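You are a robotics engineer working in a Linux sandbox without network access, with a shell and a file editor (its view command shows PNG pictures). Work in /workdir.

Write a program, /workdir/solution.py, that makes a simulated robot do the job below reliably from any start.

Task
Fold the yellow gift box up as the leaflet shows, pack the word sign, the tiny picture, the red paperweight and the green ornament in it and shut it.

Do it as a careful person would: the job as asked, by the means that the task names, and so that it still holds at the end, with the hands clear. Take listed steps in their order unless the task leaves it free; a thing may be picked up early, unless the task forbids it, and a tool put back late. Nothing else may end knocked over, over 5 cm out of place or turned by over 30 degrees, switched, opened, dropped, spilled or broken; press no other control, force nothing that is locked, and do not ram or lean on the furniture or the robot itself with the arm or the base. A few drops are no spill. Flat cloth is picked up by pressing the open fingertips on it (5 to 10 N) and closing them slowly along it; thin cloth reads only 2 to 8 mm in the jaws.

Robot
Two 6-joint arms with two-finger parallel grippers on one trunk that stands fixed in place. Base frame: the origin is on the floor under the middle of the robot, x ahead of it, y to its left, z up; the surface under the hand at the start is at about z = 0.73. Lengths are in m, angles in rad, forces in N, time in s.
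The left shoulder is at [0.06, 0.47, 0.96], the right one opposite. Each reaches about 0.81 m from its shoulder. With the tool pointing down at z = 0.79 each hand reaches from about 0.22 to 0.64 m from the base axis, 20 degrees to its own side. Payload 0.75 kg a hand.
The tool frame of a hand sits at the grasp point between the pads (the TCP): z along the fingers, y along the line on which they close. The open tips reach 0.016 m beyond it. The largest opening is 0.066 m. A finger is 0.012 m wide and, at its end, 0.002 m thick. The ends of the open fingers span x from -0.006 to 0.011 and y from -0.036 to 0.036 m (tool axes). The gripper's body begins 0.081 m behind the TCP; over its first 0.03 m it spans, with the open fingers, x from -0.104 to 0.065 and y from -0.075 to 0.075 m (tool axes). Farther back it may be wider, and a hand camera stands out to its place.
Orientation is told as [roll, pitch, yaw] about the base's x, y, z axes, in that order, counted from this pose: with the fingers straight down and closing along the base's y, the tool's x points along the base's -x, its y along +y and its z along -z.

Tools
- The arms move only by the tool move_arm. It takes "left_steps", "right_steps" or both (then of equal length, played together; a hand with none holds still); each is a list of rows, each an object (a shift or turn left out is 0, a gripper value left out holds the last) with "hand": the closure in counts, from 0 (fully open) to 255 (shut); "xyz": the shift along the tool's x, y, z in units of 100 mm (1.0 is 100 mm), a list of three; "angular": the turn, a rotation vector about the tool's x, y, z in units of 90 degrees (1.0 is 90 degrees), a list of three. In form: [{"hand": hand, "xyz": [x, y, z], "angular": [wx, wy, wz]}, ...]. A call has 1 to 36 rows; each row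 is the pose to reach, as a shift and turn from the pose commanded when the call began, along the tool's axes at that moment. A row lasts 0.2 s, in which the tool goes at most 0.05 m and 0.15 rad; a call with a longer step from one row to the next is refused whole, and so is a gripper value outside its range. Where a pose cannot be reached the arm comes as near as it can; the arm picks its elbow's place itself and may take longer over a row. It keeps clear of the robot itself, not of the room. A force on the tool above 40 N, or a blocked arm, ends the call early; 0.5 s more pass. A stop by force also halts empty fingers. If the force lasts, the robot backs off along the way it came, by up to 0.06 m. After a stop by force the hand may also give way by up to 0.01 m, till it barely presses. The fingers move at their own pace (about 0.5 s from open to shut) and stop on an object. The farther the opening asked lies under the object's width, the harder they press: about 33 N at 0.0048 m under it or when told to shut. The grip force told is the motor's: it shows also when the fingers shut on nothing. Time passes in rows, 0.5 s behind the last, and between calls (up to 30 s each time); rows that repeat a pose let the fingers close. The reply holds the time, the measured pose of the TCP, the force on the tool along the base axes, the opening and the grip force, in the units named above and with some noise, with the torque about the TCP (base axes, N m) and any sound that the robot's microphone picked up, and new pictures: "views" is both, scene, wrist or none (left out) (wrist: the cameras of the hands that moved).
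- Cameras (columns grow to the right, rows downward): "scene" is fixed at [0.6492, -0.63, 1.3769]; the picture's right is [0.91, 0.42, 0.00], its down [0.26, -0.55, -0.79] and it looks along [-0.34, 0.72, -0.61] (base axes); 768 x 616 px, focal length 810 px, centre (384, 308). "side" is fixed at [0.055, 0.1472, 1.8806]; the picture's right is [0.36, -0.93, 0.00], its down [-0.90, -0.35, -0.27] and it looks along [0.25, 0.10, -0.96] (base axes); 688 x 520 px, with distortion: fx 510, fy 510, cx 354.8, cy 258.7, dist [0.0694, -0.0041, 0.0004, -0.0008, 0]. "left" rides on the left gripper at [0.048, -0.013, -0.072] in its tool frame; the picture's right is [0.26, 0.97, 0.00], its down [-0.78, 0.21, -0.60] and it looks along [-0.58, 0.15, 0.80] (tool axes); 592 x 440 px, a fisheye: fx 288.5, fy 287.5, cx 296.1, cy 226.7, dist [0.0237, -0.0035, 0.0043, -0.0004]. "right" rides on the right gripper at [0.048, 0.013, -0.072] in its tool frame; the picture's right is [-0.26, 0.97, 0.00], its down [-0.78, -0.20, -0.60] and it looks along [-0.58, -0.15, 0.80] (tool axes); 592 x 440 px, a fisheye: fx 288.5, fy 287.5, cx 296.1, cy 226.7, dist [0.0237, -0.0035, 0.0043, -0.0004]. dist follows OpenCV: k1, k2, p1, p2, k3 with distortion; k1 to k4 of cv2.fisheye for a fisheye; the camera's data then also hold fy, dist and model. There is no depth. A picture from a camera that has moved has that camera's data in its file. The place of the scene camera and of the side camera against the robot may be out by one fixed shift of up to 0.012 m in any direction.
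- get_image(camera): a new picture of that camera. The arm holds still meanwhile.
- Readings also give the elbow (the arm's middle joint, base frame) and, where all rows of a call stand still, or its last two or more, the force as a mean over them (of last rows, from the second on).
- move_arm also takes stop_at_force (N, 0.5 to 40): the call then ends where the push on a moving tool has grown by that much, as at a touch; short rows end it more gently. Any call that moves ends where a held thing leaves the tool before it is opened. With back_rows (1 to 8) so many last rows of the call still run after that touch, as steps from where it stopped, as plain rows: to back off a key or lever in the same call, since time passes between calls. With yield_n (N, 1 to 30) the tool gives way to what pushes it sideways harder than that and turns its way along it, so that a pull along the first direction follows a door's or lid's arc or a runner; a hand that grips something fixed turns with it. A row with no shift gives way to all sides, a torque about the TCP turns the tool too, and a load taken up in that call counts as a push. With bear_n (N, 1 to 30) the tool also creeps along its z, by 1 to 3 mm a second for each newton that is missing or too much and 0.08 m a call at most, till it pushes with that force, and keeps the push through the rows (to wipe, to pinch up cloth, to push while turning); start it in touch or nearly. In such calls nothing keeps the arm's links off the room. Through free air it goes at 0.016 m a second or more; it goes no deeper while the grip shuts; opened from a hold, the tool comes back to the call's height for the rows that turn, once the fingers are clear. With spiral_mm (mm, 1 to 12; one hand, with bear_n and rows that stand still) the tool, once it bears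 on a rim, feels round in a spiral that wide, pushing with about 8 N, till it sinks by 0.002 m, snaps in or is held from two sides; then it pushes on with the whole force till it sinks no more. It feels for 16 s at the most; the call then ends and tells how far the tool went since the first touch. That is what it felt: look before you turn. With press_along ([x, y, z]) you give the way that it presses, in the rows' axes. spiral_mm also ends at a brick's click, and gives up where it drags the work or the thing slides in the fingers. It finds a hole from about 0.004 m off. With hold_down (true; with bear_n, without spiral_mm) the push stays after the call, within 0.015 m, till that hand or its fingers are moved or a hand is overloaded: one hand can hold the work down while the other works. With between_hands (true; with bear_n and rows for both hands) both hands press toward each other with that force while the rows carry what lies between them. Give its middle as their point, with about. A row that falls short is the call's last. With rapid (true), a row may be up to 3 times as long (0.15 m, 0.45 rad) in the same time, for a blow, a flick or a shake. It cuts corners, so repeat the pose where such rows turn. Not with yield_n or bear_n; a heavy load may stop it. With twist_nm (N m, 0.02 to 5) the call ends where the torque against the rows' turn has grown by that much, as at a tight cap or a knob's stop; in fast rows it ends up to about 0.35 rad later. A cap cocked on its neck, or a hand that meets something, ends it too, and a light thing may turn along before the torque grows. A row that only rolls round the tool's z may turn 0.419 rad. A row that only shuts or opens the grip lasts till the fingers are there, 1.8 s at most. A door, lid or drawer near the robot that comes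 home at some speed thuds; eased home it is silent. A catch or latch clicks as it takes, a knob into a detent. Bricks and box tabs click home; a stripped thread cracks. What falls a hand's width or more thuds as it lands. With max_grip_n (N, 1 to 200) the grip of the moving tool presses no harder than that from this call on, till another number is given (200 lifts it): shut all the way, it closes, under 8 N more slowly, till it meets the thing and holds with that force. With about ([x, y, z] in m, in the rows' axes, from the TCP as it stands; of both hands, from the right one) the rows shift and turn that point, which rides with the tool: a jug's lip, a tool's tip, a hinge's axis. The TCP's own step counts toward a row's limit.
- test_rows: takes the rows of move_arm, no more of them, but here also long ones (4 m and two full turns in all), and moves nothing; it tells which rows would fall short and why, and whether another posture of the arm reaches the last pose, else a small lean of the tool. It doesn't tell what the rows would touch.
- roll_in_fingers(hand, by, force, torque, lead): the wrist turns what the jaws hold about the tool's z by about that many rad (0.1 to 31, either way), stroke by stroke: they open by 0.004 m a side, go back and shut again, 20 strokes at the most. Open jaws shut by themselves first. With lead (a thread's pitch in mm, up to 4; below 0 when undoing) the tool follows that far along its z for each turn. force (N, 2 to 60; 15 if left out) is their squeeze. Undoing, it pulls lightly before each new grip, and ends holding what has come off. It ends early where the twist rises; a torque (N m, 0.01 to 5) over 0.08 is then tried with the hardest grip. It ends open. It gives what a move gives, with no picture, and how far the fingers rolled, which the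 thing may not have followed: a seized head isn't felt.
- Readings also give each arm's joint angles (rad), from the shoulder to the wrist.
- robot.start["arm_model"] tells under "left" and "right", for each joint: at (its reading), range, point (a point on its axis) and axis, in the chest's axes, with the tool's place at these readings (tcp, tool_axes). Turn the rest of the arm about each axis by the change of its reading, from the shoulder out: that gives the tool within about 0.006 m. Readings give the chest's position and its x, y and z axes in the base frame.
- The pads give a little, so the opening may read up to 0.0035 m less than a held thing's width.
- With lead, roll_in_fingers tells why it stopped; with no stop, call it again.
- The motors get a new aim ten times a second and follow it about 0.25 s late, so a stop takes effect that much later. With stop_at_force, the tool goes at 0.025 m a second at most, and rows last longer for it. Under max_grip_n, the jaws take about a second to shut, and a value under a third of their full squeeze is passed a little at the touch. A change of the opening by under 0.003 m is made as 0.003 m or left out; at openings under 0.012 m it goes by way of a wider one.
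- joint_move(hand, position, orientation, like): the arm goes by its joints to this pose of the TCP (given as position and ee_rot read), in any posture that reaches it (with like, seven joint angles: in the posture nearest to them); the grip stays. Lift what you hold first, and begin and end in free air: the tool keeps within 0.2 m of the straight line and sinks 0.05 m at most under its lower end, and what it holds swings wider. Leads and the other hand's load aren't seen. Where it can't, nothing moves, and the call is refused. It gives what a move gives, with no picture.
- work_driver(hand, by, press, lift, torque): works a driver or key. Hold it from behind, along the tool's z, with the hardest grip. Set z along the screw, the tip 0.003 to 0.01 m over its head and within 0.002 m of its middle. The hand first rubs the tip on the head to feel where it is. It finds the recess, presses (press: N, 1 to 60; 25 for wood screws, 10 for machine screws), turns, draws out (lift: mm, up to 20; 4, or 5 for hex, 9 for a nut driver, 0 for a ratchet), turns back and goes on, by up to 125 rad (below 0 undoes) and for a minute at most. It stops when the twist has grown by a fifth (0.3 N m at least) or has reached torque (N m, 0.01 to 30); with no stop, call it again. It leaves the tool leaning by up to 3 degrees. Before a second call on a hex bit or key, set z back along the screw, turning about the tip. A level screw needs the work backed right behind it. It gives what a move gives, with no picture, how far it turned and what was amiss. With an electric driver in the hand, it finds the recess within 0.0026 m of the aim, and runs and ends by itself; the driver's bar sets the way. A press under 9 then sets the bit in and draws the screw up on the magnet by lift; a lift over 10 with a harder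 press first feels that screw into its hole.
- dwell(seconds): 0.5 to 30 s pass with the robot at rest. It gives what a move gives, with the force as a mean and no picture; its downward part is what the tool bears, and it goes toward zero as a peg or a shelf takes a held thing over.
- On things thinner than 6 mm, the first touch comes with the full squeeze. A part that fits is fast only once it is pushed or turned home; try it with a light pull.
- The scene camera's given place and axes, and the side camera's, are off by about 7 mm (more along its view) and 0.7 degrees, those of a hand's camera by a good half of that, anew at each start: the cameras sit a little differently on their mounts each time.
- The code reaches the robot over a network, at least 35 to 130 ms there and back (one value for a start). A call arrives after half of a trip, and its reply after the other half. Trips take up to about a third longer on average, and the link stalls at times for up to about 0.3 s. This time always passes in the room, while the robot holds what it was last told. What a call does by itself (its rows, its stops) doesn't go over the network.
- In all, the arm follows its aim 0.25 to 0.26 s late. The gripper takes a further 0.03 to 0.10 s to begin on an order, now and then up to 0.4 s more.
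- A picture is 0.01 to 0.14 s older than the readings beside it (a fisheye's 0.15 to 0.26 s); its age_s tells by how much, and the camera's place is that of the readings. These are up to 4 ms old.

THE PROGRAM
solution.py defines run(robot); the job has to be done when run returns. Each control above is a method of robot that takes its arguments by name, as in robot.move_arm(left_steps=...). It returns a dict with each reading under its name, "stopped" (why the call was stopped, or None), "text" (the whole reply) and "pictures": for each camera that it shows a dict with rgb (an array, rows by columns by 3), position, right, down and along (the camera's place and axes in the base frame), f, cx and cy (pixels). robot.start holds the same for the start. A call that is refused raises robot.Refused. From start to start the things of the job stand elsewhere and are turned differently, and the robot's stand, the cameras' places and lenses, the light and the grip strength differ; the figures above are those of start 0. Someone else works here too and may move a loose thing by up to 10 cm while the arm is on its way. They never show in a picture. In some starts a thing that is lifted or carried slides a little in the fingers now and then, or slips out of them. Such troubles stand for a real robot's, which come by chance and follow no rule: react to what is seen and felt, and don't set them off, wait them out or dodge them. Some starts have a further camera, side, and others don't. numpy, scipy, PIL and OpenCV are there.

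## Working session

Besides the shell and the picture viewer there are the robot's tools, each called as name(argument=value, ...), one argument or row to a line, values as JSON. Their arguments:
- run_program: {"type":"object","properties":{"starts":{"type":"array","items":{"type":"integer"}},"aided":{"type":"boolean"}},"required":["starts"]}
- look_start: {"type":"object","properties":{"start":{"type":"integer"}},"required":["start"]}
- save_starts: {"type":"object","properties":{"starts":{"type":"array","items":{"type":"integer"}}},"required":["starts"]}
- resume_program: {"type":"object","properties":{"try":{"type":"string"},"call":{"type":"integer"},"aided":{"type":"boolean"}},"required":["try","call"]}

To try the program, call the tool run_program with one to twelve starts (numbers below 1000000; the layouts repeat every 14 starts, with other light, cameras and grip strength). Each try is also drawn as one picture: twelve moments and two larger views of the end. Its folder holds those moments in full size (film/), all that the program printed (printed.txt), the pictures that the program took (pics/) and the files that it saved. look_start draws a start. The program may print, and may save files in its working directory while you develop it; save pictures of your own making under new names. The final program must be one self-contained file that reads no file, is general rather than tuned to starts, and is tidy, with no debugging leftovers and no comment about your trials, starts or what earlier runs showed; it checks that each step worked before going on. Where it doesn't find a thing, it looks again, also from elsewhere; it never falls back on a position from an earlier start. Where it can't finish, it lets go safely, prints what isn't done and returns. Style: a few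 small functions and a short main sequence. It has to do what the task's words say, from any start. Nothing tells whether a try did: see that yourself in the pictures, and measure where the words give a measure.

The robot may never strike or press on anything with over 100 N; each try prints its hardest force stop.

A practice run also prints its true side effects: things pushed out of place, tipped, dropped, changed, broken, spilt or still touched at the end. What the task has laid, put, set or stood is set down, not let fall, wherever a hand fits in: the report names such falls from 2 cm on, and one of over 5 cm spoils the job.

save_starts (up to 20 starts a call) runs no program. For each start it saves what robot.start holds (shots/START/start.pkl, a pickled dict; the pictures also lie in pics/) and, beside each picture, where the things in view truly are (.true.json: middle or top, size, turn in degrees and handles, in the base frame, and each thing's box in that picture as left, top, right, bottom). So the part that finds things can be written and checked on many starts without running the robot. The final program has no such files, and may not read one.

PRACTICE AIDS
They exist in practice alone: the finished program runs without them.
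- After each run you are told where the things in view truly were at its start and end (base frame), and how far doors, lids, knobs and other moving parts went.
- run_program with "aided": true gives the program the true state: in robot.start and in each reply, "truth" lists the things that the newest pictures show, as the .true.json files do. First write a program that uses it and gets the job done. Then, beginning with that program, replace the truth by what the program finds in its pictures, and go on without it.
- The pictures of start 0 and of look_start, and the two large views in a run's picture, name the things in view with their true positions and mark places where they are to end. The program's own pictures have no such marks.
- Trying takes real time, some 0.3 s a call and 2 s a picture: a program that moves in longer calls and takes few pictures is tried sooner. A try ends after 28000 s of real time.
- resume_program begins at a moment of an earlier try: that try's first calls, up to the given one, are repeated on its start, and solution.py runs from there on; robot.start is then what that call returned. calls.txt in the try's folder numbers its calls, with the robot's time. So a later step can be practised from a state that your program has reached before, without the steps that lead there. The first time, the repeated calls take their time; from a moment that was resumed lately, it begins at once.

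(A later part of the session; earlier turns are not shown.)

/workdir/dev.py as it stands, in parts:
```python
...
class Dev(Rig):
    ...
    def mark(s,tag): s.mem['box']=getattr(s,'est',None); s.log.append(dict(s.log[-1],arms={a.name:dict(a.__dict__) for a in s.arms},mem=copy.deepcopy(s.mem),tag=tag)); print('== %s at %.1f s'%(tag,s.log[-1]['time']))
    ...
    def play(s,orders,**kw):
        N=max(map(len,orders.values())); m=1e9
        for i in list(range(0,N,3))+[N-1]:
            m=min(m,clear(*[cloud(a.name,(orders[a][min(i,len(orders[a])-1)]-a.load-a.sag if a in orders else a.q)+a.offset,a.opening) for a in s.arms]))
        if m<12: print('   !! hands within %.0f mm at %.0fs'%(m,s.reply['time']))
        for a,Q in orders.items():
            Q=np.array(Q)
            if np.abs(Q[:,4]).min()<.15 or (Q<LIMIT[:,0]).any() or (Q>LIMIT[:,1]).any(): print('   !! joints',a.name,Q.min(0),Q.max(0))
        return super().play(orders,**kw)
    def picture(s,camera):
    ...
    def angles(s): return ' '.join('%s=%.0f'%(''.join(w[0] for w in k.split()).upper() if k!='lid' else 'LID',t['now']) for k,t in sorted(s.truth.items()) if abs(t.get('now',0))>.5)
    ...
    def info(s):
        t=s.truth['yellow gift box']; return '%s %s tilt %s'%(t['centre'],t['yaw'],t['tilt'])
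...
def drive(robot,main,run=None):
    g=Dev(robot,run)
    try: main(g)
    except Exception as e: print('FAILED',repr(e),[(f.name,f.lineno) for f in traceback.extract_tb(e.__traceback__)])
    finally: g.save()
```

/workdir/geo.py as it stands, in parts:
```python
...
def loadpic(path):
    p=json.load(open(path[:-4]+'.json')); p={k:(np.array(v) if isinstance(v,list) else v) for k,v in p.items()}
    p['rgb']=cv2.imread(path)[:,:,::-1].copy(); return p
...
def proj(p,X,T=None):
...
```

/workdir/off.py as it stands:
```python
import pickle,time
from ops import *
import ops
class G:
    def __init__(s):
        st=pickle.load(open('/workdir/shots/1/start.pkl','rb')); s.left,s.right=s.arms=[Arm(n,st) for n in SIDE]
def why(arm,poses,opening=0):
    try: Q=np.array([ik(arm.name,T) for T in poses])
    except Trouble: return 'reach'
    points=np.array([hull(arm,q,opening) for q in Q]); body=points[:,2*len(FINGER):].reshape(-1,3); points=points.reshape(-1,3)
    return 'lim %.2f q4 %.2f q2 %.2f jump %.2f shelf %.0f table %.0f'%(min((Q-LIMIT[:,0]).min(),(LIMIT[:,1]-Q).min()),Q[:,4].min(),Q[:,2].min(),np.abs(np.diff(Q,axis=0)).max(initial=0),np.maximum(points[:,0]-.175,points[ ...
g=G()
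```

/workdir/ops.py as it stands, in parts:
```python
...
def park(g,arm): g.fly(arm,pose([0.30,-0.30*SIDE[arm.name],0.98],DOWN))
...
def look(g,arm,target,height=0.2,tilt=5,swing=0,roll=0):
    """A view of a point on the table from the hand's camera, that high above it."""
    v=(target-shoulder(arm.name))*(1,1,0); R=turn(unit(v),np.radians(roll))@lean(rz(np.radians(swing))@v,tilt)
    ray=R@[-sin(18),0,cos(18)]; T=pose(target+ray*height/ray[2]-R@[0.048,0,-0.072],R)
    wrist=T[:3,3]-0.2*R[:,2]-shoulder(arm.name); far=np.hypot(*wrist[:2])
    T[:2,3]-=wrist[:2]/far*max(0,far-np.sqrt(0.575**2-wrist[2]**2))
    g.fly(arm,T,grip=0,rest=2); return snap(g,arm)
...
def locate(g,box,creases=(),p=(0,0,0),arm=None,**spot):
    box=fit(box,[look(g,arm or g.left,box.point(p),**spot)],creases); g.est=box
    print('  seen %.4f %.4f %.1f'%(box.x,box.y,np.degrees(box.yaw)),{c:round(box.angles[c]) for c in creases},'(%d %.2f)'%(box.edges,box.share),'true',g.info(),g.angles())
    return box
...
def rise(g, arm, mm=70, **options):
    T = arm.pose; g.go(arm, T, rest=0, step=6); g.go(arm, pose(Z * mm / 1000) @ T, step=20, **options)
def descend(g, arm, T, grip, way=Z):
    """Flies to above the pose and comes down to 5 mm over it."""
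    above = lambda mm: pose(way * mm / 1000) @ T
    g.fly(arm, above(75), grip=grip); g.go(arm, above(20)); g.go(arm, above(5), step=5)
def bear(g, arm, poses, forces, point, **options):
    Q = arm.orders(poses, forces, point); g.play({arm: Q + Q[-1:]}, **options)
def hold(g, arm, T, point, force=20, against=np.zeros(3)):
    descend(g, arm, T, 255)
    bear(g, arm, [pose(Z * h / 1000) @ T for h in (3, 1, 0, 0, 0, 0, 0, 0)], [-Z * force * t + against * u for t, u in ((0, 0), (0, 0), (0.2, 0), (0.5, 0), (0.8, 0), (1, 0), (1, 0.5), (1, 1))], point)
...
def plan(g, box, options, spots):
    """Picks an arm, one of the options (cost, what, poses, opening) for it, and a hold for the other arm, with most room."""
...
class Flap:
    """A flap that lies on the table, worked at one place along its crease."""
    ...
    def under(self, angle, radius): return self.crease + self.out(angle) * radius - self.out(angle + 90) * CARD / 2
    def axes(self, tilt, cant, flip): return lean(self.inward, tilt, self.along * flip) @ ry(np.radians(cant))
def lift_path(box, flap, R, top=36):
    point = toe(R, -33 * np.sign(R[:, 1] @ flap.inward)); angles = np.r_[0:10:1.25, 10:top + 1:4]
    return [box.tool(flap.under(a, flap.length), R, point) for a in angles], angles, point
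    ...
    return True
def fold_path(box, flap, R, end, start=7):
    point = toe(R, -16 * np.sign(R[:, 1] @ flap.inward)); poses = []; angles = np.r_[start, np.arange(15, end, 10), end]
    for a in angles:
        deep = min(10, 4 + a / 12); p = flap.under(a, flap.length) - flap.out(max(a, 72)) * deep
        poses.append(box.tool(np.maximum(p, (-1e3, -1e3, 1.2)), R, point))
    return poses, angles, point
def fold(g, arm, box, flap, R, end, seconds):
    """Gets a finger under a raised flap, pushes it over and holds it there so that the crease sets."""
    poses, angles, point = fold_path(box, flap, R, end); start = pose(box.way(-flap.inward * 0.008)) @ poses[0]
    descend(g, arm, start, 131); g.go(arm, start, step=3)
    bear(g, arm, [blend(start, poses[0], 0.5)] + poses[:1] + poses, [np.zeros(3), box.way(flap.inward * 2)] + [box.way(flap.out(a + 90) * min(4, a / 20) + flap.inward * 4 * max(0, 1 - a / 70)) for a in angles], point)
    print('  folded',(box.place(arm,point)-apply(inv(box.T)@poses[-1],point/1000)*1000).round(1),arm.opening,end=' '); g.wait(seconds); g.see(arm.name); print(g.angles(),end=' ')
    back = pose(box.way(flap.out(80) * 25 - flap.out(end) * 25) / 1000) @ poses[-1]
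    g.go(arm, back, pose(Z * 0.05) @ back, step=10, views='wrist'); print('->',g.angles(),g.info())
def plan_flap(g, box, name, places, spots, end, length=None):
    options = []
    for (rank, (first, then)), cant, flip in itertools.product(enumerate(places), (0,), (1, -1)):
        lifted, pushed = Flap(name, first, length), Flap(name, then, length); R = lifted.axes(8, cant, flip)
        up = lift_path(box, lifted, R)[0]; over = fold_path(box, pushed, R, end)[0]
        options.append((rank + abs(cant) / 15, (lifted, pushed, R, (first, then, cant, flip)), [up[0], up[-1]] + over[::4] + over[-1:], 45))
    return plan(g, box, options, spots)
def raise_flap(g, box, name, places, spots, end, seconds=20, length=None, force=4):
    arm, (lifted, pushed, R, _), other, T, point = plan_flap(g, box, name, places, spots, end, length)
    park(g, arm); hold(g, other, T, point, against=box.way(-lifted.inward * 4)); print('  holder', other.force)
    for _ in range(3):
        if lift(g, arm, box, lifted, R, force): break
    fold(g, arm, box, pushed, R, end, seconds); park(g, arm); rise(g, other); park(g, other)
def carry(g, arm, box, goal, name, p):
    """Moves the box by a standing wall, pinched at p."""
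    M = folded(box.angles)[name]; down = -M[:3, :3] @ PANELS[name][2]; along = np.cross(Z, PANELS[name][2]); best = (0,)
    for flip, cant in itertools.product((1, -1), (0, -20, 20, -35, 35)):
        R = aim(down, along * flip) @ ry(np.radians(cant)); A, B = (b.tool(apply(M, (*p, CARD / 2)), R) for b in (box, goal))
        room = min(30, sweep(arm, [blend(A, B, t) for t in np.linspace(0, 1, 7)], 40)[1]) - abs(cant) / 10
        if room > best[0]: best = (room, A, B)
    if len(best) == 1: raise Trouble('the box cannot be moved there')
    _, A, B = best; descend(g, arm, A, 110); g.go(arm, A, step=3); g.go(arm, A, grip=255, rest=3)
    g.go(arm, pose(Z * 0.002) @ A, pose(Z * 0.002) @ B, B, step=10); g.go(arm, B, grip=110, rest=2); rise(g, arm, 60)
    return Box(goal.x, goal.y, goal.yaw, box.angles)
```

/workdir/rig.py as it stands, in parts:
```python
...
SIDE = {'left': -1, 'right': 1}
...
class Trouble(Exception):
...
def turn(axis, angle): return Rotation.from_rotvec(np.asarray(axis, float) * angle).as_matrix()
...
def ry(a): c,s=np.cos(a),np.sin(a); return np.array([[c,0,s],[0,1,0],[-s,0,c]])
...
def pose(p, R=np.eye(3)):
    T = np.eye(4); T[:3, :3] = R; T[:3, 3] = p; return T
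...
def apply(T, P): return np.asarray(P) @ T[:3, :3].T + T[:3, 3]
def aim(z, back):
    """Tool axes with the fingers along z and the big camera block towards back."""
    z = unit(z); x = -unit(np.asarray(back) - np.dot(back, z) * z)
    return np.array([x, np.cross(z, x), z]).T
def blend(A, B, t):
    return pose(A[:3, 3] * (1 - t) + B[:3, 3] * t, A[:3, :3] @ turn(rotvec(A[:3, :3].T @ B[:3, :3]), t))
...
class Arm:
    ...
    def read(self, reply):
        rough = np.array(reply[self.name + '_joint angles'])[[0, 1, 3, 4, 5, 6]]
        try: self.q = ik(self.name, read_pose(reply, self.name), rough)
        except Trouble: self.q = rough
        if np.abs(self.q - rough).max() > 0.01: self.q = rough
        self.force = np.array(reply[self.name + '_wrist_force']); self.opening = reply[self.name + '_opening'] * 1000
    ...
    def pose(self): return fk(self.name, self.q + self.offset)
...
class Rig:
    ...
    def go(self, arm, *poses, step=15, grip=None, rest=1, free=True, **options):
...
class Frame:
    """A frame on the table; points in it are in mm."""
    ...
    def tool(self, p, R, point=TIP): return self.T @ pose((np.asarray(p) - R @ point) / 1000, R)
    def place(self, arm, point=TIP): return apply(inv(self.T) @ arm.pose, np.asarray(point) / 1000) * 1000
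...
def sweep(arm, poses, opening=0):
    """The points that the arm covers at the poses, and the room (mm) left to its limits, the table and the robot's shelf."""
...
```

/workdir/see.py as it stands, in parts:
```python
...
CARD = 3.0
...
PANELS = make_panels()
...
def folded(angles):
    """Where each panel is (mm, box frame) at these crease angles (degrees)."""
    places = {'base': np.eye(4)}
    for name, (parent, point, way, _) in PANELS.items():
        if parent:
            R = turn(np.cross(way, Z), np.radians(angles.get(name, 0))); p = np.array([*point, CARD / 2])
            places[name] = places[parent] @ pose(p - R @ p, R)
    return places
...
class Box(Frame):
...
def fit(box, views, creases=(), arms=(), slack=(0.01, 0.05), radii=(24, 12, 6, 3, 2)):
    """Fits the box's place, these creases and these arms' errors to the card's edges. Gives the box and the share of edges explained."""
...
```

resume_program(
  try="016_start1",
  call=36,
  aided=true,
)

```text
start 1: the program ran to its end; ended at 306 s after 71 calls; force stops 0; side effects: none; picture: runs/029_start1/film.png
truly, at the start (base frame, m): yellow gift box middle [0.292, 0.093, 0.731], turned -47.0 degrees; word sign middle [0.559, -0.056, 0.75], turned -60.0 degrees; yellow gift box inside top [0.293, 0.094, 0.733], turned -47.0 degrees; tiny picture middle [0.596, -0.151, 0.748], turned -74.0 degrees; red paperweight middle [0.466, -0.092, 0.751], turned -52.0 degrees; green ornament middle [0.504, -0.179, 0.75], turned -86.0 degrees; yellow gift box back wall middle [0.358, 0.154, 0.731], turned to -0.0 degrees (shut 90.0, open 0.0); yellow gift box right back ear middle [0.429, 0.076, 0.731], turned to 0.0 degrees (shut 90.0, open 0.0); yellow gift box right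 side middle [0.363, 0.015, 0.731], turned to 0.0 degrees (shut 90.0, open 0.0); yellow gift box left back ear middle [0.287, 0.231, 0.731], turned to 0.0 degrees (shut 90.0, open 0.0); yellow gift box lid middle [0.421, 0.211, 0.731], turned to -0.0 degrees (shut 90.0, open 0.0); yellow gift box left side middle [0.221, 0.17, 0.731], turned to 0.0 degrees (shut 90.0, open 0.0); yellow gift box right front ear middle [0.296, -0.046, 0.731], turned to 0.0 degrees (shut 90.0, open 0.0); yellow gift box front wall middle [0.225, 0.032, 0.731], turned to -0.0 degrees (shut 90.0, open 0.0); yellow gift box right lid wing middle [0.488, 0.143, 0.731], turned to 0.0 degrees (shut 90.0, open 0.0); yellow gift box left lid wing middle [0.358, 0.283, 0.731], turned to 0.0 degrees (shut 90.0, open 0.0)
truly, at the end (base frame, m): yellow gift box middle [0.325, 0.133, 0.732], turned -47.0 degrees; word sign middle [0.559, -0.056, 0.75], turned -60.0 degrees; yellow gift box inside top [0.327, 0.134, 0.733], turned -47.0 degrees; tiny picture middle [0.596, -0.151, 0.748], turned -74.0 degrees; red paperweight middle [0.466, -0.092, 0.751], turned -52.0 degrees; green ornament middle [0.504, -0.179, 0.75], turned -86.0 degrees; yellow gift box left side middle [0.253, 0.209, 0.732], turned to 0.5 degrees (shut 90.0, open 0.0); yellow gift box back wall middle [0.391, 0.194, 0.732], turned to -0.0 degrees (shut 90.0, open 0.0); yellow gift box front wall middle [0.259, 0.071, 0.732], turned to 0.1 degrees (shut 90.0, open 0.0); yellow gift box left back ear middle [0.319, 0.27, 0.732], turned to 0.1 degrees (shut 90.0, open 0.0); yellow gift box wall top middle [0.243, 0.055, 0.732], turned to -0.0 degrees (shut 90.0, open 0.0); yellow gift box left front ear middle [0.187, 0.147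, 0.732], turned to 0.0 degrees (shut 90.0, open 0.0); yellow gift box right side middle [0.397, 0.056, 0.732], turned to 0.0 degrees (shut 90.0, open 0.0); yellow gift box inner wall middle [0.226, 0.04, 0.732], turned to -0.0 degrees (shut 90.0, open 0.0); yellow gift box right back ear middle [0.462, 0.117, 0.732], turned to 0.1 degrees (shut 90.0, open 0.0); yellow gift box right front ear middle [0.33, -0.006, 0.732], turned to 0.0 degrees (shut 90.0, open 0.0)
truly, parts that move: yellow gift box back wall turns from 90 (shut) to 0 (open) degrees: -0 at the start, -0 to 0.1 on the way, -0 at the end; yellow gift box right back ear turns from 90 (shut) to 0 (open) degrees: 0 at the start, 0 to 0.1 on the way, 0.1 at the end; yellow gift box right side turns from 90 (shut) to 0 (open) degrees: 0 at the start, 0 to 8.1 on the way, 0 at the end; yellow gift box left back ear turns from 90 (shut) to 0 (open) degrees: 0 at the start, 0 to 0.1 on the way, 0.1 at the end; yellow gift box lid turns from 90 (shut) to 0 (open) degrees: -0 at the start, -0 to -0 on the way, 0 at the end; yellow gift box left side turns from 90 (shut) to 0 (open) degrees: 0 at the start, 0 to 6.8 on the way, 0.5 at the end; yellow gift box right front ear turns from 90 (shut) to 0 (open) degrees: 0 at the start, 0 to 0 on the way, 0 at the end; yellow gift box front wall turns from 90 (shut) to 0 (open) degrees: -0 at the start, -0 to 0.1 on the way, 0.1 at the end
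restored 38 99.3 99.4 dragged
  seen 0.3294 0.1346 -47.4 {} (271 0.96) true [0.324, 0.127, 0.731] -48.0 tilt 0 
  plan 25 left (30, 30, 0, 1) hold ((25, -30), 40, 35, -45)
  holder [ -4.4 -12.5  26.4]
  down r1.5 z-0.5 a-1 o66 F[-2. -7.]; lead r-0.3 z-0.6 a-1 o66 F[10. -2.]; seat r0.1 z-0.4 a-1 o64 F[ 7. -8.]; up r-0.4 z1.4 a2 o61 F[ 1. 10.]; up r-0.2 z4.4 a6 o61 F[5. 9.]; up r-12.4 z18.4 a41 o42 F[1. 6.]; up r-12.6 z27.7 a77 o18 F[-3.  5.];  ->  [0.325, 0.128, 0.731] -48.0 tilt 0
  folded [1.8 1.6 0.5] 31.9  ->  [0.324, 0.128, 0.731] -48.0 tilt 0
  seen 0.3291 0.1364 -47.6 {('side', -1): 48} (242 0.89) true [0.325, 0.129, 0.732] -48.0 tilt 0 
== side at 207.4 s
  plan 11 left (45, 45, 0, 1) hold ((0, -50), 40, 0, 0)
  holder [-5.9 -6.1 27. ]
  down r4.7 z-1.2 a-2 o66 F[ 3. -4.]; lead r-1.1 z-1.5 a-2 o66 F[18.  5.]; seat r-5.7 z2.9 a5 o50 F[12.  5.]; up r-6.4 z4.1 a7 o50 F[14.  8.]; up r-15.7 z9.0 a22 o37 F[6. 5.]; up r-20.4 z18.4 a64 o13 F[14.  4.]; up r-13.9 z27.1 a88 o0 F[17.  4.];  ->  [0.324, 0.132, 0.731] -47.0 tilt 0
  folded [-4.2 -0.4 -3.7] 31.9  ->  [0.325, 0.132, 0.731] -47.0 tilt 0
  seen 0.3301 0.1404 -46.0 {('side', 1): 92} (248 0.92) true [0.325, 0.133, 0.732] -47.0 tilt 0 
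== side at 305.8 s
```

```bash
cd /workdir && python3 - <<'E'
s=open('ops.py').read()
a=s.index("def lift_path("); b=s.index("def fold_path(")
s=s[:a]+'''def lift_pose(box, flap, R, side, angle, opening=66, dip=0, twist=0, out=0):
    """The tool with one corner of its outer fingertip at the flap's edge; the other corner is dipped and then turned under the card."""
    e = flap.along * side; point = np.array([-6 * np.sign(R[:, 0] @ e), -opening / 2 * np.sign(R[:, 1] @ flap.inward), 16])
    R = turn(np.cross(e, flap.inward), np.radians(12 * twist - 6)) @ turn(np.cross(Z, e), np.radians(18 * dip - 2)) @ turn(np.cross(flap.inward, Z), np.radians(6 * dip)) @ R
    return box.tool(flap.under(angle, flap.length + out), R, point), point
def lift(g, arm, box, flap, R, side, force=6):
    """Raises a flat flap by its edge: the closing finger presses on the edge and takes it up by friction."""
    start, point = lift_pose(box, flap, R, side, 0, out=3.5)
    descend(g, arm, start, 0); bear(g, arm, [pose(Z * h / 1000) @ start for h in (3, 1, 0, -1)], [-Z * f for f in (0, 0, 1, 1)], point)
    def where(t):
        p=box.place(arm,point*(1,arm.opening/66,1))-flap.crease; u=-p@flap.inward; g.see(arm.name)
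        print(t,'r%.1f z%.1f a%.0f o%.0f F%s'%(np.hypot(u,p[2])-flap.length,p[2]+1.5,np.degrees(np.arctan2(p[2]+1.5,u)),arm.opening,(-np.array([box.way(flap.inward),Z])@arm.force).round()),g.angles(),g.info()[:13]); return p
    where('  down')
    arm.grip = 255; bear(g, arm, [pose(-Z / 1000) @ start] * 10, [-Z] * 10, point, max_grip_n=force); where('  seat')
    opening = arm.opening; give = (box.place(arm, np.zeros(3)) - apply(inv(box.T), start[:3, 3]) * 1000) @ -flap.inward
    push = box.way(flap.inward) * np.clip(give / 1.2, 0, 10); print('  push',norm(push).round(1))
    def move(*stages):
        path = [lift_pose(box, flap, R, side, a, opening, dip, twist) for a, dip, twist in stages]
        bear(g, arm, [T for T, _ in path], [push + Z * min(a, 5) / 5 for a, _, _ in stages], path[0][1]); where('  up')
    move(*[(a, 0, 0) for a in np.linspace(0, 4, 8)])
    move(*[(4 + t, t, 0) for t in np.linspace(0.1, 1, 10)])
    move(*[(5, 1, t) for t in np.linspace(0.2, 1, 5)])
    move(*[(a, 1, 1) for a in np.linspace(7, 20, 6)])
    move(*[(a, 1, 1) for a in np.linspace(23, 35, 4)])
    T = arm.pose; g.go(arm, T, grip=0, rest=2, free=False, max_grip_n=200)
    g.go(arm, pose(box.way(-flap.inward * 0.012)) @ T, step=8); rise(g, arm, 40, views='wrist'); print('->',g.angles(),g.info())
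    return True
'''+s[b:]
a=s.index("def plan_flap("); b=s.index("def carry(")
s=s[:a]+'''def plan_flap(g, box, name, places, spots, end, length=None):
    options = []
    for (rank, (first, then)), side, flip in itertools.product(enumerate(places), (1, -1), (1, -1)):
        lifted, pushed = Flap(name, first, length), Flap(name, then, length); R = lifted.axes(8, 0, flip)
        up = [lift_pose(box, lifted, R, side, a, 50, t, t)[0] for a, t in ((0, 0), (5, 0.5), (5, 1), (35, 1))]; over = fold_path(box, pushed, R, end)[0]
        options.append((rank, (lifted, pushed, R, side, (first, then, side, flip)), up + over[::4] + over[-1:], 45))
    return plan(g, box, options, spots)
def raise_flap(g, box, name, places, spots, end, seconds=20, length=None, force=6):
    arm, (lifted, pushed, R, side, _), other, T, point = plan_flap(g, box, name, places, spots, end, length)
    park(g, arm); hold(g, other, T, point, against=box.way(-lifted.inward * 4)); print('  holder', other.force)
    for _ in range(3):
        if lift(g, arm, box, lifted, R, side, force): break
    fold(g, arm, box, pushed, R, end, seconds); park(g, arm); rise(g, other); park(g, other)
'''+s[b:]
open('ops.py','w').write(s)
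E
cat > t1.py <<'E'
from off import *
for box in (Box(.3294,.1346,np.radians(-47.4)),Box(.36,.145,np.radians(-45))):
  for s in (-1,1):
    t=time.time()
    try: plan_flap(g,box,('side',s),[(10,10),(30,30),(-10,-10),(45,45)],[(0,-30),(-25*s,-30),(0,-50),(0,0),(-25*s,0)],132)
    except Trouble as e: print(' none')
    print(time.time()-t)
f=Flap(('side',1),10); R=f.axes(8,0,1); W=Frame(0,0,0)
for d,t in ((0,0),(1,0),(1,1)):
    T,p=lift_pose(W,f,R,1,5,66,d,t); print([(apply(T,np.array(q)/1000)*1000-(0,0,730)).round(1) for q in (p,p*(-1,1,1),p*(-1,-1,1))],T[:3,2])
E
python3 t1.py
```

```text
  plan 25 left (30, 30, 1, 1) hold ((25, -30), 40, 35, -45)
0.21027493476867676
  plan 10 left (45, 45, -1, 1) hold ((0, -30), 40, -35, 45)
1.4242424964904785
  plan 26 left (45, 45, 1, 1) hold ((25, -30), 40, 0, 0)
0.1992933750152588
  plan 11 left (10, 10, 1, 1) hold ((0, -50), 40, -35, 0)
0.5157520771026611
[array([125. ,  10. ,   3.4]), array([126.2,  21.9,   3.9]), array([61.2, 28.4, 13. ])] [-0.135  0.049 -0.99 ]
[array([125. ,  10. ,   3.4]), array([126.2,  21.5,   0.1]), array([63. , 32.5, 15.5])] [-0.269 -0.241 -0.933]
[array([125. ,  10. ,   3.4]), array([123.8,  21.5,   0.1]), array([59.6, 19.2, 15.5])] [-0.213 -0.291 -0.933]
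```

```bash
cd /workdir && sed -i 's/12 \* twist - 6/17 * twist - 6/' ops.py && python3 t1.py | head -4
```

```text
  plan 25 left (30, 30, 1, 1) hold ((25, -30), 40, 35, -45)
0.16578078269958496
  plan 10 left (45, 45, -1, 1) hold ((0, -30), 40, -35, 45)
1.4001882076263428
```

resume_program(
  try="016_start1",
  call=36,
  aided=true,
)

```text
start 1: the program ran to its end; ended at 317 s after 83 calls; force stops 0; side effects: none; picture: runs/030_start1/film.png
truly, at the start (base frame, m): yellow gift box middle [0.292, 0.093, 0.731], turned -47.0 degrees; word sign middle [0.559, -0.056, 0.75], turned -60.0 degrees; yellow gift box inside top [0.293, 0.094, 0.733], turned -47.0 degrees; tiny picture middle [0.596, -0.151, 0.748], turned -74.0 degrees; red paperweight middle [0.466, -0.092, 0.751], turned -52.0 degrees; green ornament middle [0.504, -0.179, 0.75], turned -86.0 degrees; yellow gift box back wall middle [0.358, 0.154, 0.731], turned to -0.0 degrees (shut 90.0, open 0.0); yellow gift box right back ear middle [0.429, 0.076, 0.731], turned to 0.0 degrees (shut 90.0, open 0.0); yellow gift box right side middle [0.363, 0.015, 0.731], turned to 0.0 degrees (shut 90.0, open 0.0); yellow gift box left back ear middle [0.287, 0.231, 0.731], turned to 0.0 degrees (shut 90.0, open 0.0); yellow gift box lid middle [0.421, 0.211, 0.731], turned to -0.0 degrees (shut 90.0, open 0.0); yellow gift box left side middle [0.221, 0.17, 0.731], turned to 0.0 degrees (shut 90.0, open 0.0); yellow gift box right front ear middle [0.296, -0.046, 0.731], turned to 0.0 degrees (shut 90.0, open 0.0); yellow gift box front wall middle [0.225, 0.032, 0.731], turned to -0.0 degrees (shut 90.0, open 0.0); yellow gift box right lid wing middle [0.488, 0.143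, 0.731], turned to 0.0 degrees (shut 90.0, open 0.0); yellow gift box left lid wing middle [0.358, 0.283, 0.731], turned to 0.0 degrees (shut 90.0, open 0.0)
truly, at the end (base frame, m): yellow gift box middle [0.326, 0.132, 0.732], turned -47.0 degrees; word sign middle [0.559, -0.056, 0.75], turned -60.0 degrees; yellow gift box inside top [0.327, 0.133, 0.733], turned -47.0 degrees; tiny picture middle [0.596, -0.151, 0.748], turned -74.0 degrees; red paperweight middle [0.466, -0.092, 0.751], turned -52.0 degrees; green ornament middle [0.504, -0.179, 0.75], turned -86.0 degrees; yellow gift box left side middle [0.265, 0.197, 0.751], turned to 79.0 degrees (shut 90.0, open 0.0); yellow gift box left back ear middle [0.331, 0.258, 0.75], turned to 0.0 degrees (shut 90.0, open 0.0); yellow gift box left front ear middle [0.198, 0.135, 0.751], turned to 0.0 degrees (shut 90.0, open 0.0); yellow gift box back wall middle [0.392, 0.193, 0.732], turned to -0.0 degrees (shut 90.0, open 0.0); yellow gift box front wall middle [0.26, 0.07, 0.732], turned to 0.1 degrees (shut 90.0, open 0.0); yellow gift box wall top middle [0.243, 0.055, 0.732], turned to -0.0 degrees (shut 90.0, open 0.0); yellow gift box right side middle [0.397, 0.055, 0.732], turned to 0.9 degrees (shut 90.0, open 0.0); yellow gift box inner wall middle [0.226, 0.04, 0.732], turned to -0.0 degrees (shut 90.0, open 0.0); yellow gift box right back ear middle [0.463, 0.116, 0.732], turned to 0.1 degrees (shut 90.0, open 0.0); yellow gift box right front ear middle [0.33, -0.007, 0.732], turned to 0.0 degrees (shut 90.0, open 0.0)
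truly, parts that move: yellow gift box back wall turns from 90 (shut) to 0 (open) degrees: -0 at the start, -0 to 0.1 on the way, -0 at the end; yellow gift box right back ear turns from 90 (shut) to 0 (open) degrees: 0 at the start, 0 to 0.1 on the way, 0.1 at the end; yellow gift box right side turns from 90 (shut) to 0 (open) degrees: 0 at the start, 0 to 1.5 on the way, 0.9 at the end; yellow gift box left back ear turns from 90 (shut) to 0 (open) degrees: 0 at the start, 0 to 0.1 on the way, 0 at the end; yellow gift box lid turns from 90 (shut) to 0 (open) degrees: -0 at the start, -0 to -0 on the way, 0 at the end; yellow gift box left side turns from 90 (shut) to 0 (open) degrees: 0 at the start, 0 to 133.1 on the way, 79 at the end; yellow gift box right front ear turns from 90 (shut) to 0 (open) degrees: 0 at the start, 0 to 0 on the way, 0 at the end; yellow gift box front wall turns from 90 (shut) to 0 (open) degrees: -0 at the start, -0 to 0.1 on the way, 0.1 at the end
restored 38 99.3 99.4 dragged
  seen 0.3293 0.1345 -47.5 {} (283 0.97) true [0.324, 0.127, 0.731] -48.0 tilt 0 
  plan 25 left (30, 30, 1, 1) hold ((25, -30), 40, 35, -45)
  holder [ 1.  -8.4 26. ]
  down r2.4 z-0.4 a-1 o66 F[ 1. -6.]  [0.324, 0.127
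  seat r0.4 z-0.7 a-1 o46 F[  8. -16.]  [0.324, 0.127
  push 5.1
  up r0.2 z0.8 a1 o38 F[0. 9.] LS=2 [0.325, 0.128
  up r-0.5 z2.5 a4 o37 F[ 9. -5.] LS=5 [0.325, 0.128
  up r0.4 z2.6 a4 o37 F[19. -3.] LS=6 [0.325, 0.128
  up r-0.2 z11.5 a17 o37 F[11. 11.] LS=18 [0.325, 0.127
  up r-0.4 z22.8 a35 o37 F[11.  4.] LS=37 [0.325, 0.127
-> LS=14 [0.325, 0.128, 0.731] -49.0 tilt 0
  folded [-0.2  0.2  0.6] 32.2 LS=133 -> LS=79 [0.325, 0.128, 0.731] -49.0 tilt 0
  seen 0.3304 0.1357 -47.8 {('side', -1): 84} (295 0.90) true [0.325, 0.128, 0.731] -49.0 tilt 0 LS=79
== side at 213.4 s
  plan 11 left (30, 30, 1, 1) hold ((0, -50), 40, 0, 0)
  holder [-5.9 -3.5 26.4]
  down r1.1 z-1.5 a-2 o65 F[-14.  -6.] LS=79 [0.326, 0.129
  seat r-6.4 z-0.3 a-1 o38 F[-3. -0.] LS=79 RS=2 [0.324, 0.131
  push 2.9
  up r-14.7 z6.3 a15 o8 F[18.  5.] LS=79 RS=1 [0.324, 0.132
   !! joints left [0.743 1.037 0.518 0.005 1.31  1.279] [0.837 1.252 0.918 0.238 1.648 1.424]
  up r-11.7 z17.0 a36 o0 F[-29.  -7.] LS=79 RS=1 [0.324, 0.132
  up r-20.9 z8.7 a27 o0 F[23.  7.] LS=79 RS=1 [0.325, 0.132
  up r-17.6 z18.3 a52 o0 F[3. 4.] LS=79 RS=1 [0.325, 0.132
  up r-10.8 z27.9 a68 o0 F[21.  5.] LS=79 RS=1 [0.325, 0.132
-> LS=79 RS=1 [0.325, 0.132, 0.731] -47.0 tilt 0
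  folded [-7.2 -1.5 -4. ] 31.9 LS=79 RS=1 -> LS=79 RS=1 [0.325, 0.132, 0.731] -47.0 tilt 0
  seen 0.3307 0.1391 -46.3 {('side', 1): 93} (298 0.87) true [0.326, 0.132, 0.732] -47.0 tilt 0 LS=79 RS=1
== side at 316.8 s
```

```bash
cd /workdir
cat > calls.py <<'E'
import sys,pickle,re
run=sys.argv[1]; L=pickle.load(open('runs/%s/log.pkl'%run,'rb')); C=[l for l in open('runs/%s/calls.txt'%run)]
for l in L:
    if l['tag']:
        m=[c.strip()[:70] for c in C if re.search(r'\b%.1f\b'%l['time'],c) or re.search(r'\b%.1f\b'%(l['time']+.1),c)]
        print(l['tag'],round(l['time'],1),m)
E
python3 calls.py 030_start1; head -3 runs/030_start1/calls.txt
python3 - <<'E'
from geo import *
ims=[]
for s in (0,13):
    p=loadpic('shots/%d/pics/000_scene.png'%s); im=p['rgb'][:,:,::-1].copy(); im=np.clip((im/255.)**.6*255,0,255).astype(np.uint8)
    for x,z,c in ((.16,.833,(0,0,255)),(.16,.79,(0,255,0)),(.16,.77,(255,0,0))):
        for y in np.arange(-.3,.7,.05): cv2.circle(im,tuple(proj(p,[x,y,z]).round().astype(int).tolist()),2,c,-1)
    ims.append(im[:520,:560] if im.shape[0]>=520 else np.pad(im[:,:560],((0,520-im.shape[0]),(0,0),(0,0))))
cv2.imwrite('pics/m.png',np.hstack(ims))
E
```

```text
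surveyed 81.4 ['27 81.4 s move_arm']
dragged 99.3 ['35 99.3 s move_arm', '36 99.4 s get_image']
side 213.4 ['78 213.4 s move_arm', '79 213.5 s get_image']
side 316.8 ['118 316.8 s move_arm', '119 316.9 s get_image']
1 3.5 s move_arm
2 7.2 s move_arm
3 7.3 s get_image
```

View /workdir/pics/m.png

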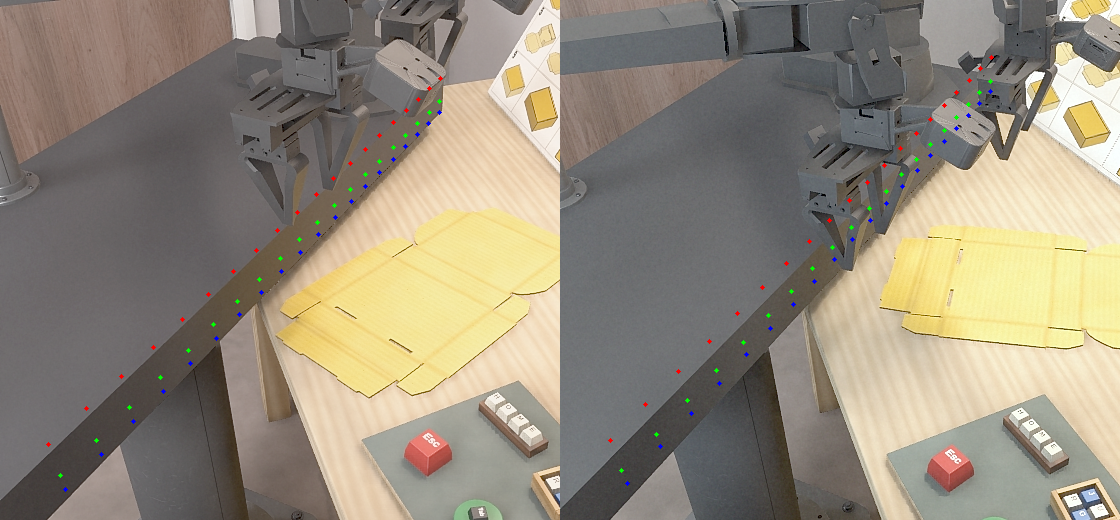

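```bash
cd /workdir && sed -i 's/out=3.5)/out=4.5)/; s/length=None, force=6):/length=None, force=5):/' ops.py && cat > t1.py <<'E'
from off import *
for box in (Box(.315,.165,np.radians(-20)),Box(.32,.17,np.radians(-30)),Box(.31,.15,np.radians(-10)),Box(.33,.17,np.radians(-40))):
    box.angles['side',-1]=80
    for s in (1,):
        t=time.time()
        try: plan_flap(g,box,('side',s),[(10,30),(20,40)],[(0,-10),(-25*s,-10),(0,-20),(-25*s,-20)],132)
        except Trouble as e: print(' none')
        print(time.time()-t)
E
python3 t1.py
```

```text
  plan 19 left (20, 40, 1, 1) hold ((-25, -10), 40, 0, 90)
0.445420503616333
  plan 14 left (20, 40, 1, 1) hold ((0, -20), 40, -35, 45)
0.5585968494415283
  plan 15 left (20, 40, 1, 1) hold ((0, -20), 40, 0, 0)
0.5005531311035156
  plan 12 left (20, 40, 1, 1) hold ((0, -20), 40, -35, 0)
0.41158294677734375
```

```bash
cd /workdir && cat > solution.py <<'E'
import sys; sys.path.insert(0,'/workdir')
from dev import *; from ops import *
def run(robot): drive(robot,main,'030_start1')
def main(g):
    box=g.est
    box=carry(g,g.left,box,Box(.315,.165,np.radians(-20)),('side',-1),(-103,0)); box=locate(g,box,[('side',-1)]); g.mark('carried')
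    s=1; raise_flap(g,box,('side',s),[(10,30),(20,40)],[(0,-10),(-25*s,-10),(0,-20),(-25*s,-20)],132)
    box.angles['side',s]=80; box=locate(g,box,[('side',s)]); g.mark('sides')
E
```

```text
(no output)
```

resume_program(
  try="030_start1",
  call=79,
  aided=true,
)

```text
start 1: the program ran to its end; ended at 214 s after 0 calls; force stops 0; side effects: none; picture: runs/031_start1/film.png
truly, at the start (base frame, m): yellow gift box middle [0.292, 0.093, 0.731], turned -47.0 degrees; word sign middle [0.559, -0.056, 0.75], turned -60.0 degrees; yellow gift box inside top [0.293, 0.094, 0.733], turned -47.0 degrees; tiny picture middle [0.596, -0.151, 0.748], turned -74.0 degrees; red paperweight middle [0.466, -0.092, 0.751], turned -52.0 degrees; green ornament middle [0.504, -0.179, 0.75], turned -86.0 degrees; yellow gift box back wall middle [0.358, 0.154, 0.731], turned to -0.0 degrees (shut 90.0, open 0.0); yellow gift box right back ear middle [0.429, 0.076, 0.731], turned to 0.0 degrees (shut 90.0, open 0.0); yellow gift box right side middle [0.363, 0.015, 0.731], turned to 0.0 degrees (shut 90.0, open 0.0); yellow gift box left back ear middle [0.287, 0.231, 0.731], turned to 0.0 degrees (shut 90.0, open 0.0); yellow gift box lid middle [0.421, 0.211, 0.731], turned to -0.0 degrees (shut 90.0, open 0.0); yellow gift box left side middle [0.221, 0.17, 0.731], turned to 0.0 degrees (shut 90.0, open 0.0); yellow gift box right front ear middle [0.296, -0.046, 0.731], turned to 0.0 degrees (shut 90.0, open 0.0); yellow gift box front wall middle [0.225, 0.032, 0.731], turned to -0.0 degrees (shut 90.0, open 0.0); yellow gift box right lid wing middle [0.488, 0.143, 0.731], turned to 0.0 degrees (shut 90.0, open 0.0); yellow gift box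 left lid wing middle [0.358, 0.283, 0.731], turned to 0.0 degrees (shut 90.0, open 0.0)
truly, at the end (base frame, m): yellow gift box middle [0.325, 0.128, 0.731], turned -49.0 degrees; word sign middle [0.559, -0.056, 0.75], turned -60.0 degrees; yellow gift box inside top [0.327, 0.13, 0.733], turned -49.0 degrees; tiny picture middle [0.596, -0.151, 0.748], turned -74.0 degrees; red paperweight middle [0.466, -0.092, 0.751], turned -52.0 degrees; green ornament middle [0.504, -0.179, 0.75], turned -86.0 degrees; yellow gift box left side middle [0.267, 0.196, 0.751], turned to 79.1 degrees (shut 90.0, open 0.0); yellow gift box left back ear middle [0.334, 0.255, 0.75], turned to 0.0 degrees (shut 90.0, open 0.0); yellow gift box left front ear middle [0.198, 0.135, 0.751], turned to 0.0 degrees (shut 90.0, open 0.0); yellow gift box back wall middle [0.393, 0.188, 0.731], turned to -0.0 degrees (shut 90.0, open 0.0); yellow gift box front wall middle [0.258, 0.069, 0.732], turned to 0.0 degrees (shut 90.0, open 0.0); yellow gift box wall top middle [0.24, 0.054, 0.732], turned to -0.0 degrees (shut 90.0, open 0.0); yellow gift box right side middle [0.395, 0.049, 0.732], turned to 0.1 degrees (shut 90.0, open 0.0); yellow gift box inner wall middle [0.223, 0.039, 0.732], turned to -0.0 degrees (shut 90.0, open 0.0); yellow gift box right back ear middle [0.462, 0.109, 0.732], turned to 0.1 degrees (shut 90.0, open 0.0); yellow gift box right front ear middle [0.326, -0.011, 0.732], turned to 0.0 degrees (shut 90.0, open 0.0)
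truly, parts that move: yellow gift box back wall turns from 90 (shut) to 0 (open) degrees: -0 at the start, -0 to 0.1 on the way, -0 at the end; yellow gift box right back ear turns from 90 (shut) to 0 (open) degrees: 0 at the start, 0 to 0.1 on the way, 0.1 at the end; yellow gift box right side turns from 90 (shut) to 0 (open) degrees: 0 at the start, 0 to 0.1 on the way, 0.1 at the end; yellow gift box left back ear turns from 90 (shut) to 0 (open) degrees: 0 at the start, 0 to 0.1 on the way, 0 at the end; yellow gift box lid turns from 90 (shut) to 0 (open) degrees: -0 at the start, -0 to -0 on the way, 0 at the end; yellow gift box left side turns from 90 (shut) to 0 (open) degrees: 0 at the start, 0 to 133.1 on the way, 79.1 at the end; yellow gift box right front ear turns from 90 (shut) to 0 (open) degrees: 0 at the start, 0 to 0 on the way, 0 at the end; yellow gift box front wall turns from 90 (shut) to 0 (open) degrees: -0 at the start, -0 to -0 on the way, 0 at the end
restored 82 213.4 213.5 side
FAILED Trouble('the box cannot be moved there') [('drive', 56), ('main', 6), ('carry', 142)]
```

```bash
cd /workdir && python3 - <<'E'
s=open('ops.py').read()
a=s.index("def carry(")
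s=s[:a]+'''def carry(g, arm, box, goal, name, spots):
    """Moves the box by a standing wall, pinched at one of the spots."""
    along = np.cross(Z, PANELS[name][2]); best = (0,)
    for (rank, p), more, flip, cant in itertools.product(enumerate(spots), (0, 10), (1, -1), (0, -20, 20, -35, 35)):
        M = folded({name: max(90, box.angles[name]) + more})[name]
        R = aim(-M[:3, :3] @ PANELS[name][2], along * flip) @ ry(np.radians(cant)); A, B = (b.tool(apply(M, (*p, CARD / 2)), R) for b in (box, goal))
        room = min(20, sweep(arm, [blend(A, B, t) for t in np.linspace(0, 1, 7)], 40)[1]) - abs(cant) / 10 - rank - more / 3
        if room > best[0]: best = (room, A, B)
    if len(best) == 1: raise Trouble('the box cannot be moved there')
    _, A, B = best; descend(g, arm, A, 110); g.go(arm, A, step=3); g.go(arm, A, grip=255, rest=3, free=False)
    g.go(arm, pose(Z * 0.002) @ A, pose(Z * 0.002) @ B, B, step=10, free=False); g.go(arm, B, grip=110, rest=2, free=False); rise(g, arm, 60)
    return Box(goal.x, goal.y, goal.yaw, box.angles)
'''
s=s.replace("    box=fit(box,[look(g,arm or g.left,box.point(p),**spot)],creases); g.est=box","    if g.robot is None: return box\n    box=fit(box,[look(g,arm or g.left,box.point(p),**spot)],creases); g.est=box")
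open('ops.py','w').write(s)
s=open('dev.py').read()
s+='''
class Dry(Dev):
    """Follows the orders perfectly, to check plans offline."""
    def __init__(s,run,tag):
        L=pickle.load(open('/workdir/runs/%s/log.pkl'%run,'rb')); l=[l for l in L if l['tag']==tag][0]
        st=pickle.load(open('/workdir/shots/1/start.pkl','rb')); s.left,s.right=s.arms=[Arm(n,st) for n in SIDE]; s.robot=None; s.reply=dict(time=0)
        for a in s.arms: a.__dict__.update(l['arms'][a.name])
        s.truth=l['truth']; s.mem=l['mem']; s.est=s.mem['box']; s.log=[l]
    def send(s,orders,**kw):
        for a in orders: a.q=a.goal; a.opening=66*(1-a.grip/255)
        s.reply['time']+=1
    def picture(s,c): pass
    def wait(s,t): pass
'''
s=s.replace("        return super().play(orders,**kw)","        return s.send(orders,**kw)\n    def send(s,orders,**kw): return Rig.play(s,orders,**kw)")
open('dev.py','w').write(s)
E
cat > dry.py <<'E'
import sys,re; from dev import *; import solution
run=re.search(r"main,'(\w+)'",open('solution.py').read()).group(1)
solution.main(Dry(run,sys.argv[1]))
E
sed -i "s/('side',-1),(-103,0))/('side',-1),[(-105,0),(-105,30),(-105,52)])/" solution.py; python3 dry.py side | grep -v '^  up'
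```

```text
== carried at 213.4 s
  plan 19 left (20, 40, 1, 1) hold ((-25, -10), 40, 0, 90)
  holder [6.4 4.6 0.8]
  down r4.6 z-1.0 a-1 o66 F[-5. -2.] LS=79 [0.325, 0.128
  seat r-27.8 z3.6 a17 o0 F[-5. -2.] LS=79 [0.325, 0.128
  push 0.0
-> LS=79 [0.325, 0.128, 0.731] -49.0 tilt 0
  folded [0. 0. 0.] 32.09411764705882 LS=79 -> LS=79 [0.325, 0.128, 0.731] -49.0 tilt 0
== sides at 213.4 s
```

resume_program(
  try="030_start1",
  call=79,
  aided=true,
)

```text
start 1: the program ran to its end; ended at 338 s after 51 calls; force stops 0; side effects: none; picture: runs/032_start1/film.png
truly, at the start (base frame, m): yellow gift box middle [0.292, 0.093, 0.731], turned -47.0 degrees; word sign middle [0.559, -0.056, 0.75], turned -60.0 degrees; yellow gift box inside top [0.293, 0.094, 0.733], turned -47.0 degrees; tiny picture middle [0.596, -0.151, 0.748], turned -74.0 degrees; red paperweight middle [0.466, -0.092, 0.751], turned -52.0 degrees; green ornament middle [0.504, -0.179, 0.75], turned -86.0 degrees; yellow gift box back wall middle [0.358, 0.154, 0.731], turned to -0.0 degrees (shut 90.0, open 0.0); yellow gift box right back ear middle [0.429, 0.076, 0.731], turned to 0.0 degrees (shut 90.0, open 0.0); yellow gift box right side middle [0.363, 0.015, 0.731], turned to 0.0 degrees (shut 90.0, open 0.0); yellow gift box left back ear middle [0.287, 0.231, 0.731], turned to 0.0 degrees (shut 90.0, open 0.0); yellow gift box lid middle [0.421, 0.211, 0.731], turned to -0.0 degrees (shut 90.0, open 0.0); yellow gift box left side middle [0.221, 0.17, 0.731], turned to 0.0 degrees (shut 90.0, open 0.0); yellow gift box right front ear middle [0.296, -0.046, 0.731], turned to 0.0 degrees (shut 90.0, open 0.0); yellow gift box front wall middle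 [0.225, 0.032, 0.731], turned to -0.0 degrees (shut 90.0, open 0.0); yellow gift box right lid wing middle [0.488, 0.143, 0.731], turned to 0.0 degrees (shut 90.0, open 0.0); yellow gift box left lid wing middle [0.358, 0.283, 0.731], turned to 0.0 degrees (shut 90.0, open 0.0)
truly, at the end (base frame, m): yellow gift box middle [0.313, 0.159, 0.731], turned -21.0 degrees; word sign middle [0.559, -0.056, 0.75], turned -60.0 degrees; yellow gift box inside top [0.313, 0.16, 0.733], turned -21.0 degrees; tiny picture middle [0.596, -0.151, 0.748], turned -74.0 degrees; red paperweight middle [0.466, -0.092, 0.751], turned -52.0 degrees; green ornament middle [0.504, -0.179, 0.75], turned -86.0 degrees; yellow gift box left side middle [0.229, 0.19, 0.751], turned to 79.0 degrees (shut 90.0, open 0.0); yellow gift box left back ear middle [0.261, 0.274, 0.75], turned to 0.0 degrees (shut 90.0, open 0.0); yellow gift box back wall middle [0.345, 0.243, 0.731], turned to 0.0 degrees (shut 90.0, open 0.0); yellow gift box left front ear middle [0.197, 0.105, 0.751], turned to 0.0 degrees (shut 90.0, open 0.0); yellow gift box front wall middle [0.281, 0.074, 0.732], turned to 0.0 degrees (shut 90.0, open 0.0); yellow gift box wall top middle [0.273, 0.053, 0.732], turned to -0.0 degrees (shut 90.0, open 0.0); yellow gift box right side middle [0.411, 0.122, 0.732], turned to 0.7 degrees (shut 90.0, open 0.0); yellow gift box right back ear middle [0.442, 0.206, 0.732], turned to 0.6 degrees (shut 90.0, open 0.0); yellow gift box inner wall middle [0.265, 0.032, 0.732], turned to -0.0 degrees (shut 90.0, open 0.0); yellow gift box lid middle [0.374, 0.323, 0.732], turned to 0.0 degrees (shut 90.0, open 0.0)
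truly, parts that move: yellow gift box back wall turns from 90 (shut) to 0 (open) degrees: -0 at the start, -0 to 0.5 on the way, 0 at the end; yellow gift box right back ear turns from 90 (shut) to 0 (open) degrees: 0 at the start, 0 to 0.6 on the way, 0.6 at the end; yellow gift box right side turns from 90 (shut) to 0 (open) degrees: 0 at the start, 0 to 1.7 on the way, 0.7 at the end; yellow gift box left back ear turns from 90 (shut) to 0 (open) degrees: 0 at the start, 0 to 0 on the way, 0 at the end; yellow gift box lid turns from 90 (shut) to 0 (open) degrees: -0 at the start, -0 to 0.1 on the way, 0 at the end; yellow gift box left side turns from 90 (shut) to 0 (open) degrees: 0 at the start, 0 to 100.1 on the way, 79 at the end; yellow gift box right front ear turns from 90 (shut) to 0 (open) degrees: 0 at the start, 0 to 0 on the way, 0 at the end; yellow gift box front wall turns from 90 (shut) to 0 (open) degrees: -0 at the start, -0 to -0 on the way, 0 at the end
restored 82 213.4 213.5 side
  seen 0.3161 0.1632 -20.8 {('side', -1): 83} (228 0.95) true [0.312, 0.156, 0.732] -22.0 tilt 0 LS=79 RBE=1
== carried at 238.2 s
  plan 18 left (20, 40, 1, 1) hold ((-25, -10), 40, 0, 90)
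  holder [-5.3 -5.3 22. ]
  down r4.2 z-1.5 a-2 o66 F[ 0. -5.] LS=79 RBE=1 [0.312, 0.157
  seat r-3.8 z0.5 a1 o37 F[ 9. -1.] LS=79 RBE=1 RS=2 [0.311, 0.158
  push 4.4
  up r-16.9 z5.5 a14 o9 F[-1.  5.] LS=79 RBE=1 RS=1 [0.311, 0.158
  up r-22.0 z7.2 a23 o0 F[-11.  -2.] LS=79 RBE=1 RS=1 [0.311, 0.158
  up r-23.0 z7.6 a26 o0 F[13.  6.] LS=79 RBE=1 RS=1 [0.311, 0.158
  up r-17.5 z17.5 a49 o0 F[12.  6.] LS=79 RBE=1 RS=1 [0.311, 0.158
  up r-12.6 z26.5 a69 o0 F[12.  6.] LS=79 RBE=1 RS=1 [0.312, 0.158
-> LS=79 RBE=1 RS=1 [0.312, 0.158, 0.731] -21.0 tilt 0
  folded [-5.8 -1.9 -3. ] 31.9 LS=79 RBE=1 RS=1 -> LS=79 RBE=1 RS=1 [0.312, 0.158, 0.731] -21.0 tilt 0
  seen 0.3156 0.1655 -19.8 {('side', 1): 92} (188 0.86) true [0.313, 0.159, 0.731] -21.0 tilt 0 LS=79 RBE=1 RS=1
== sides at 337.9 s
```

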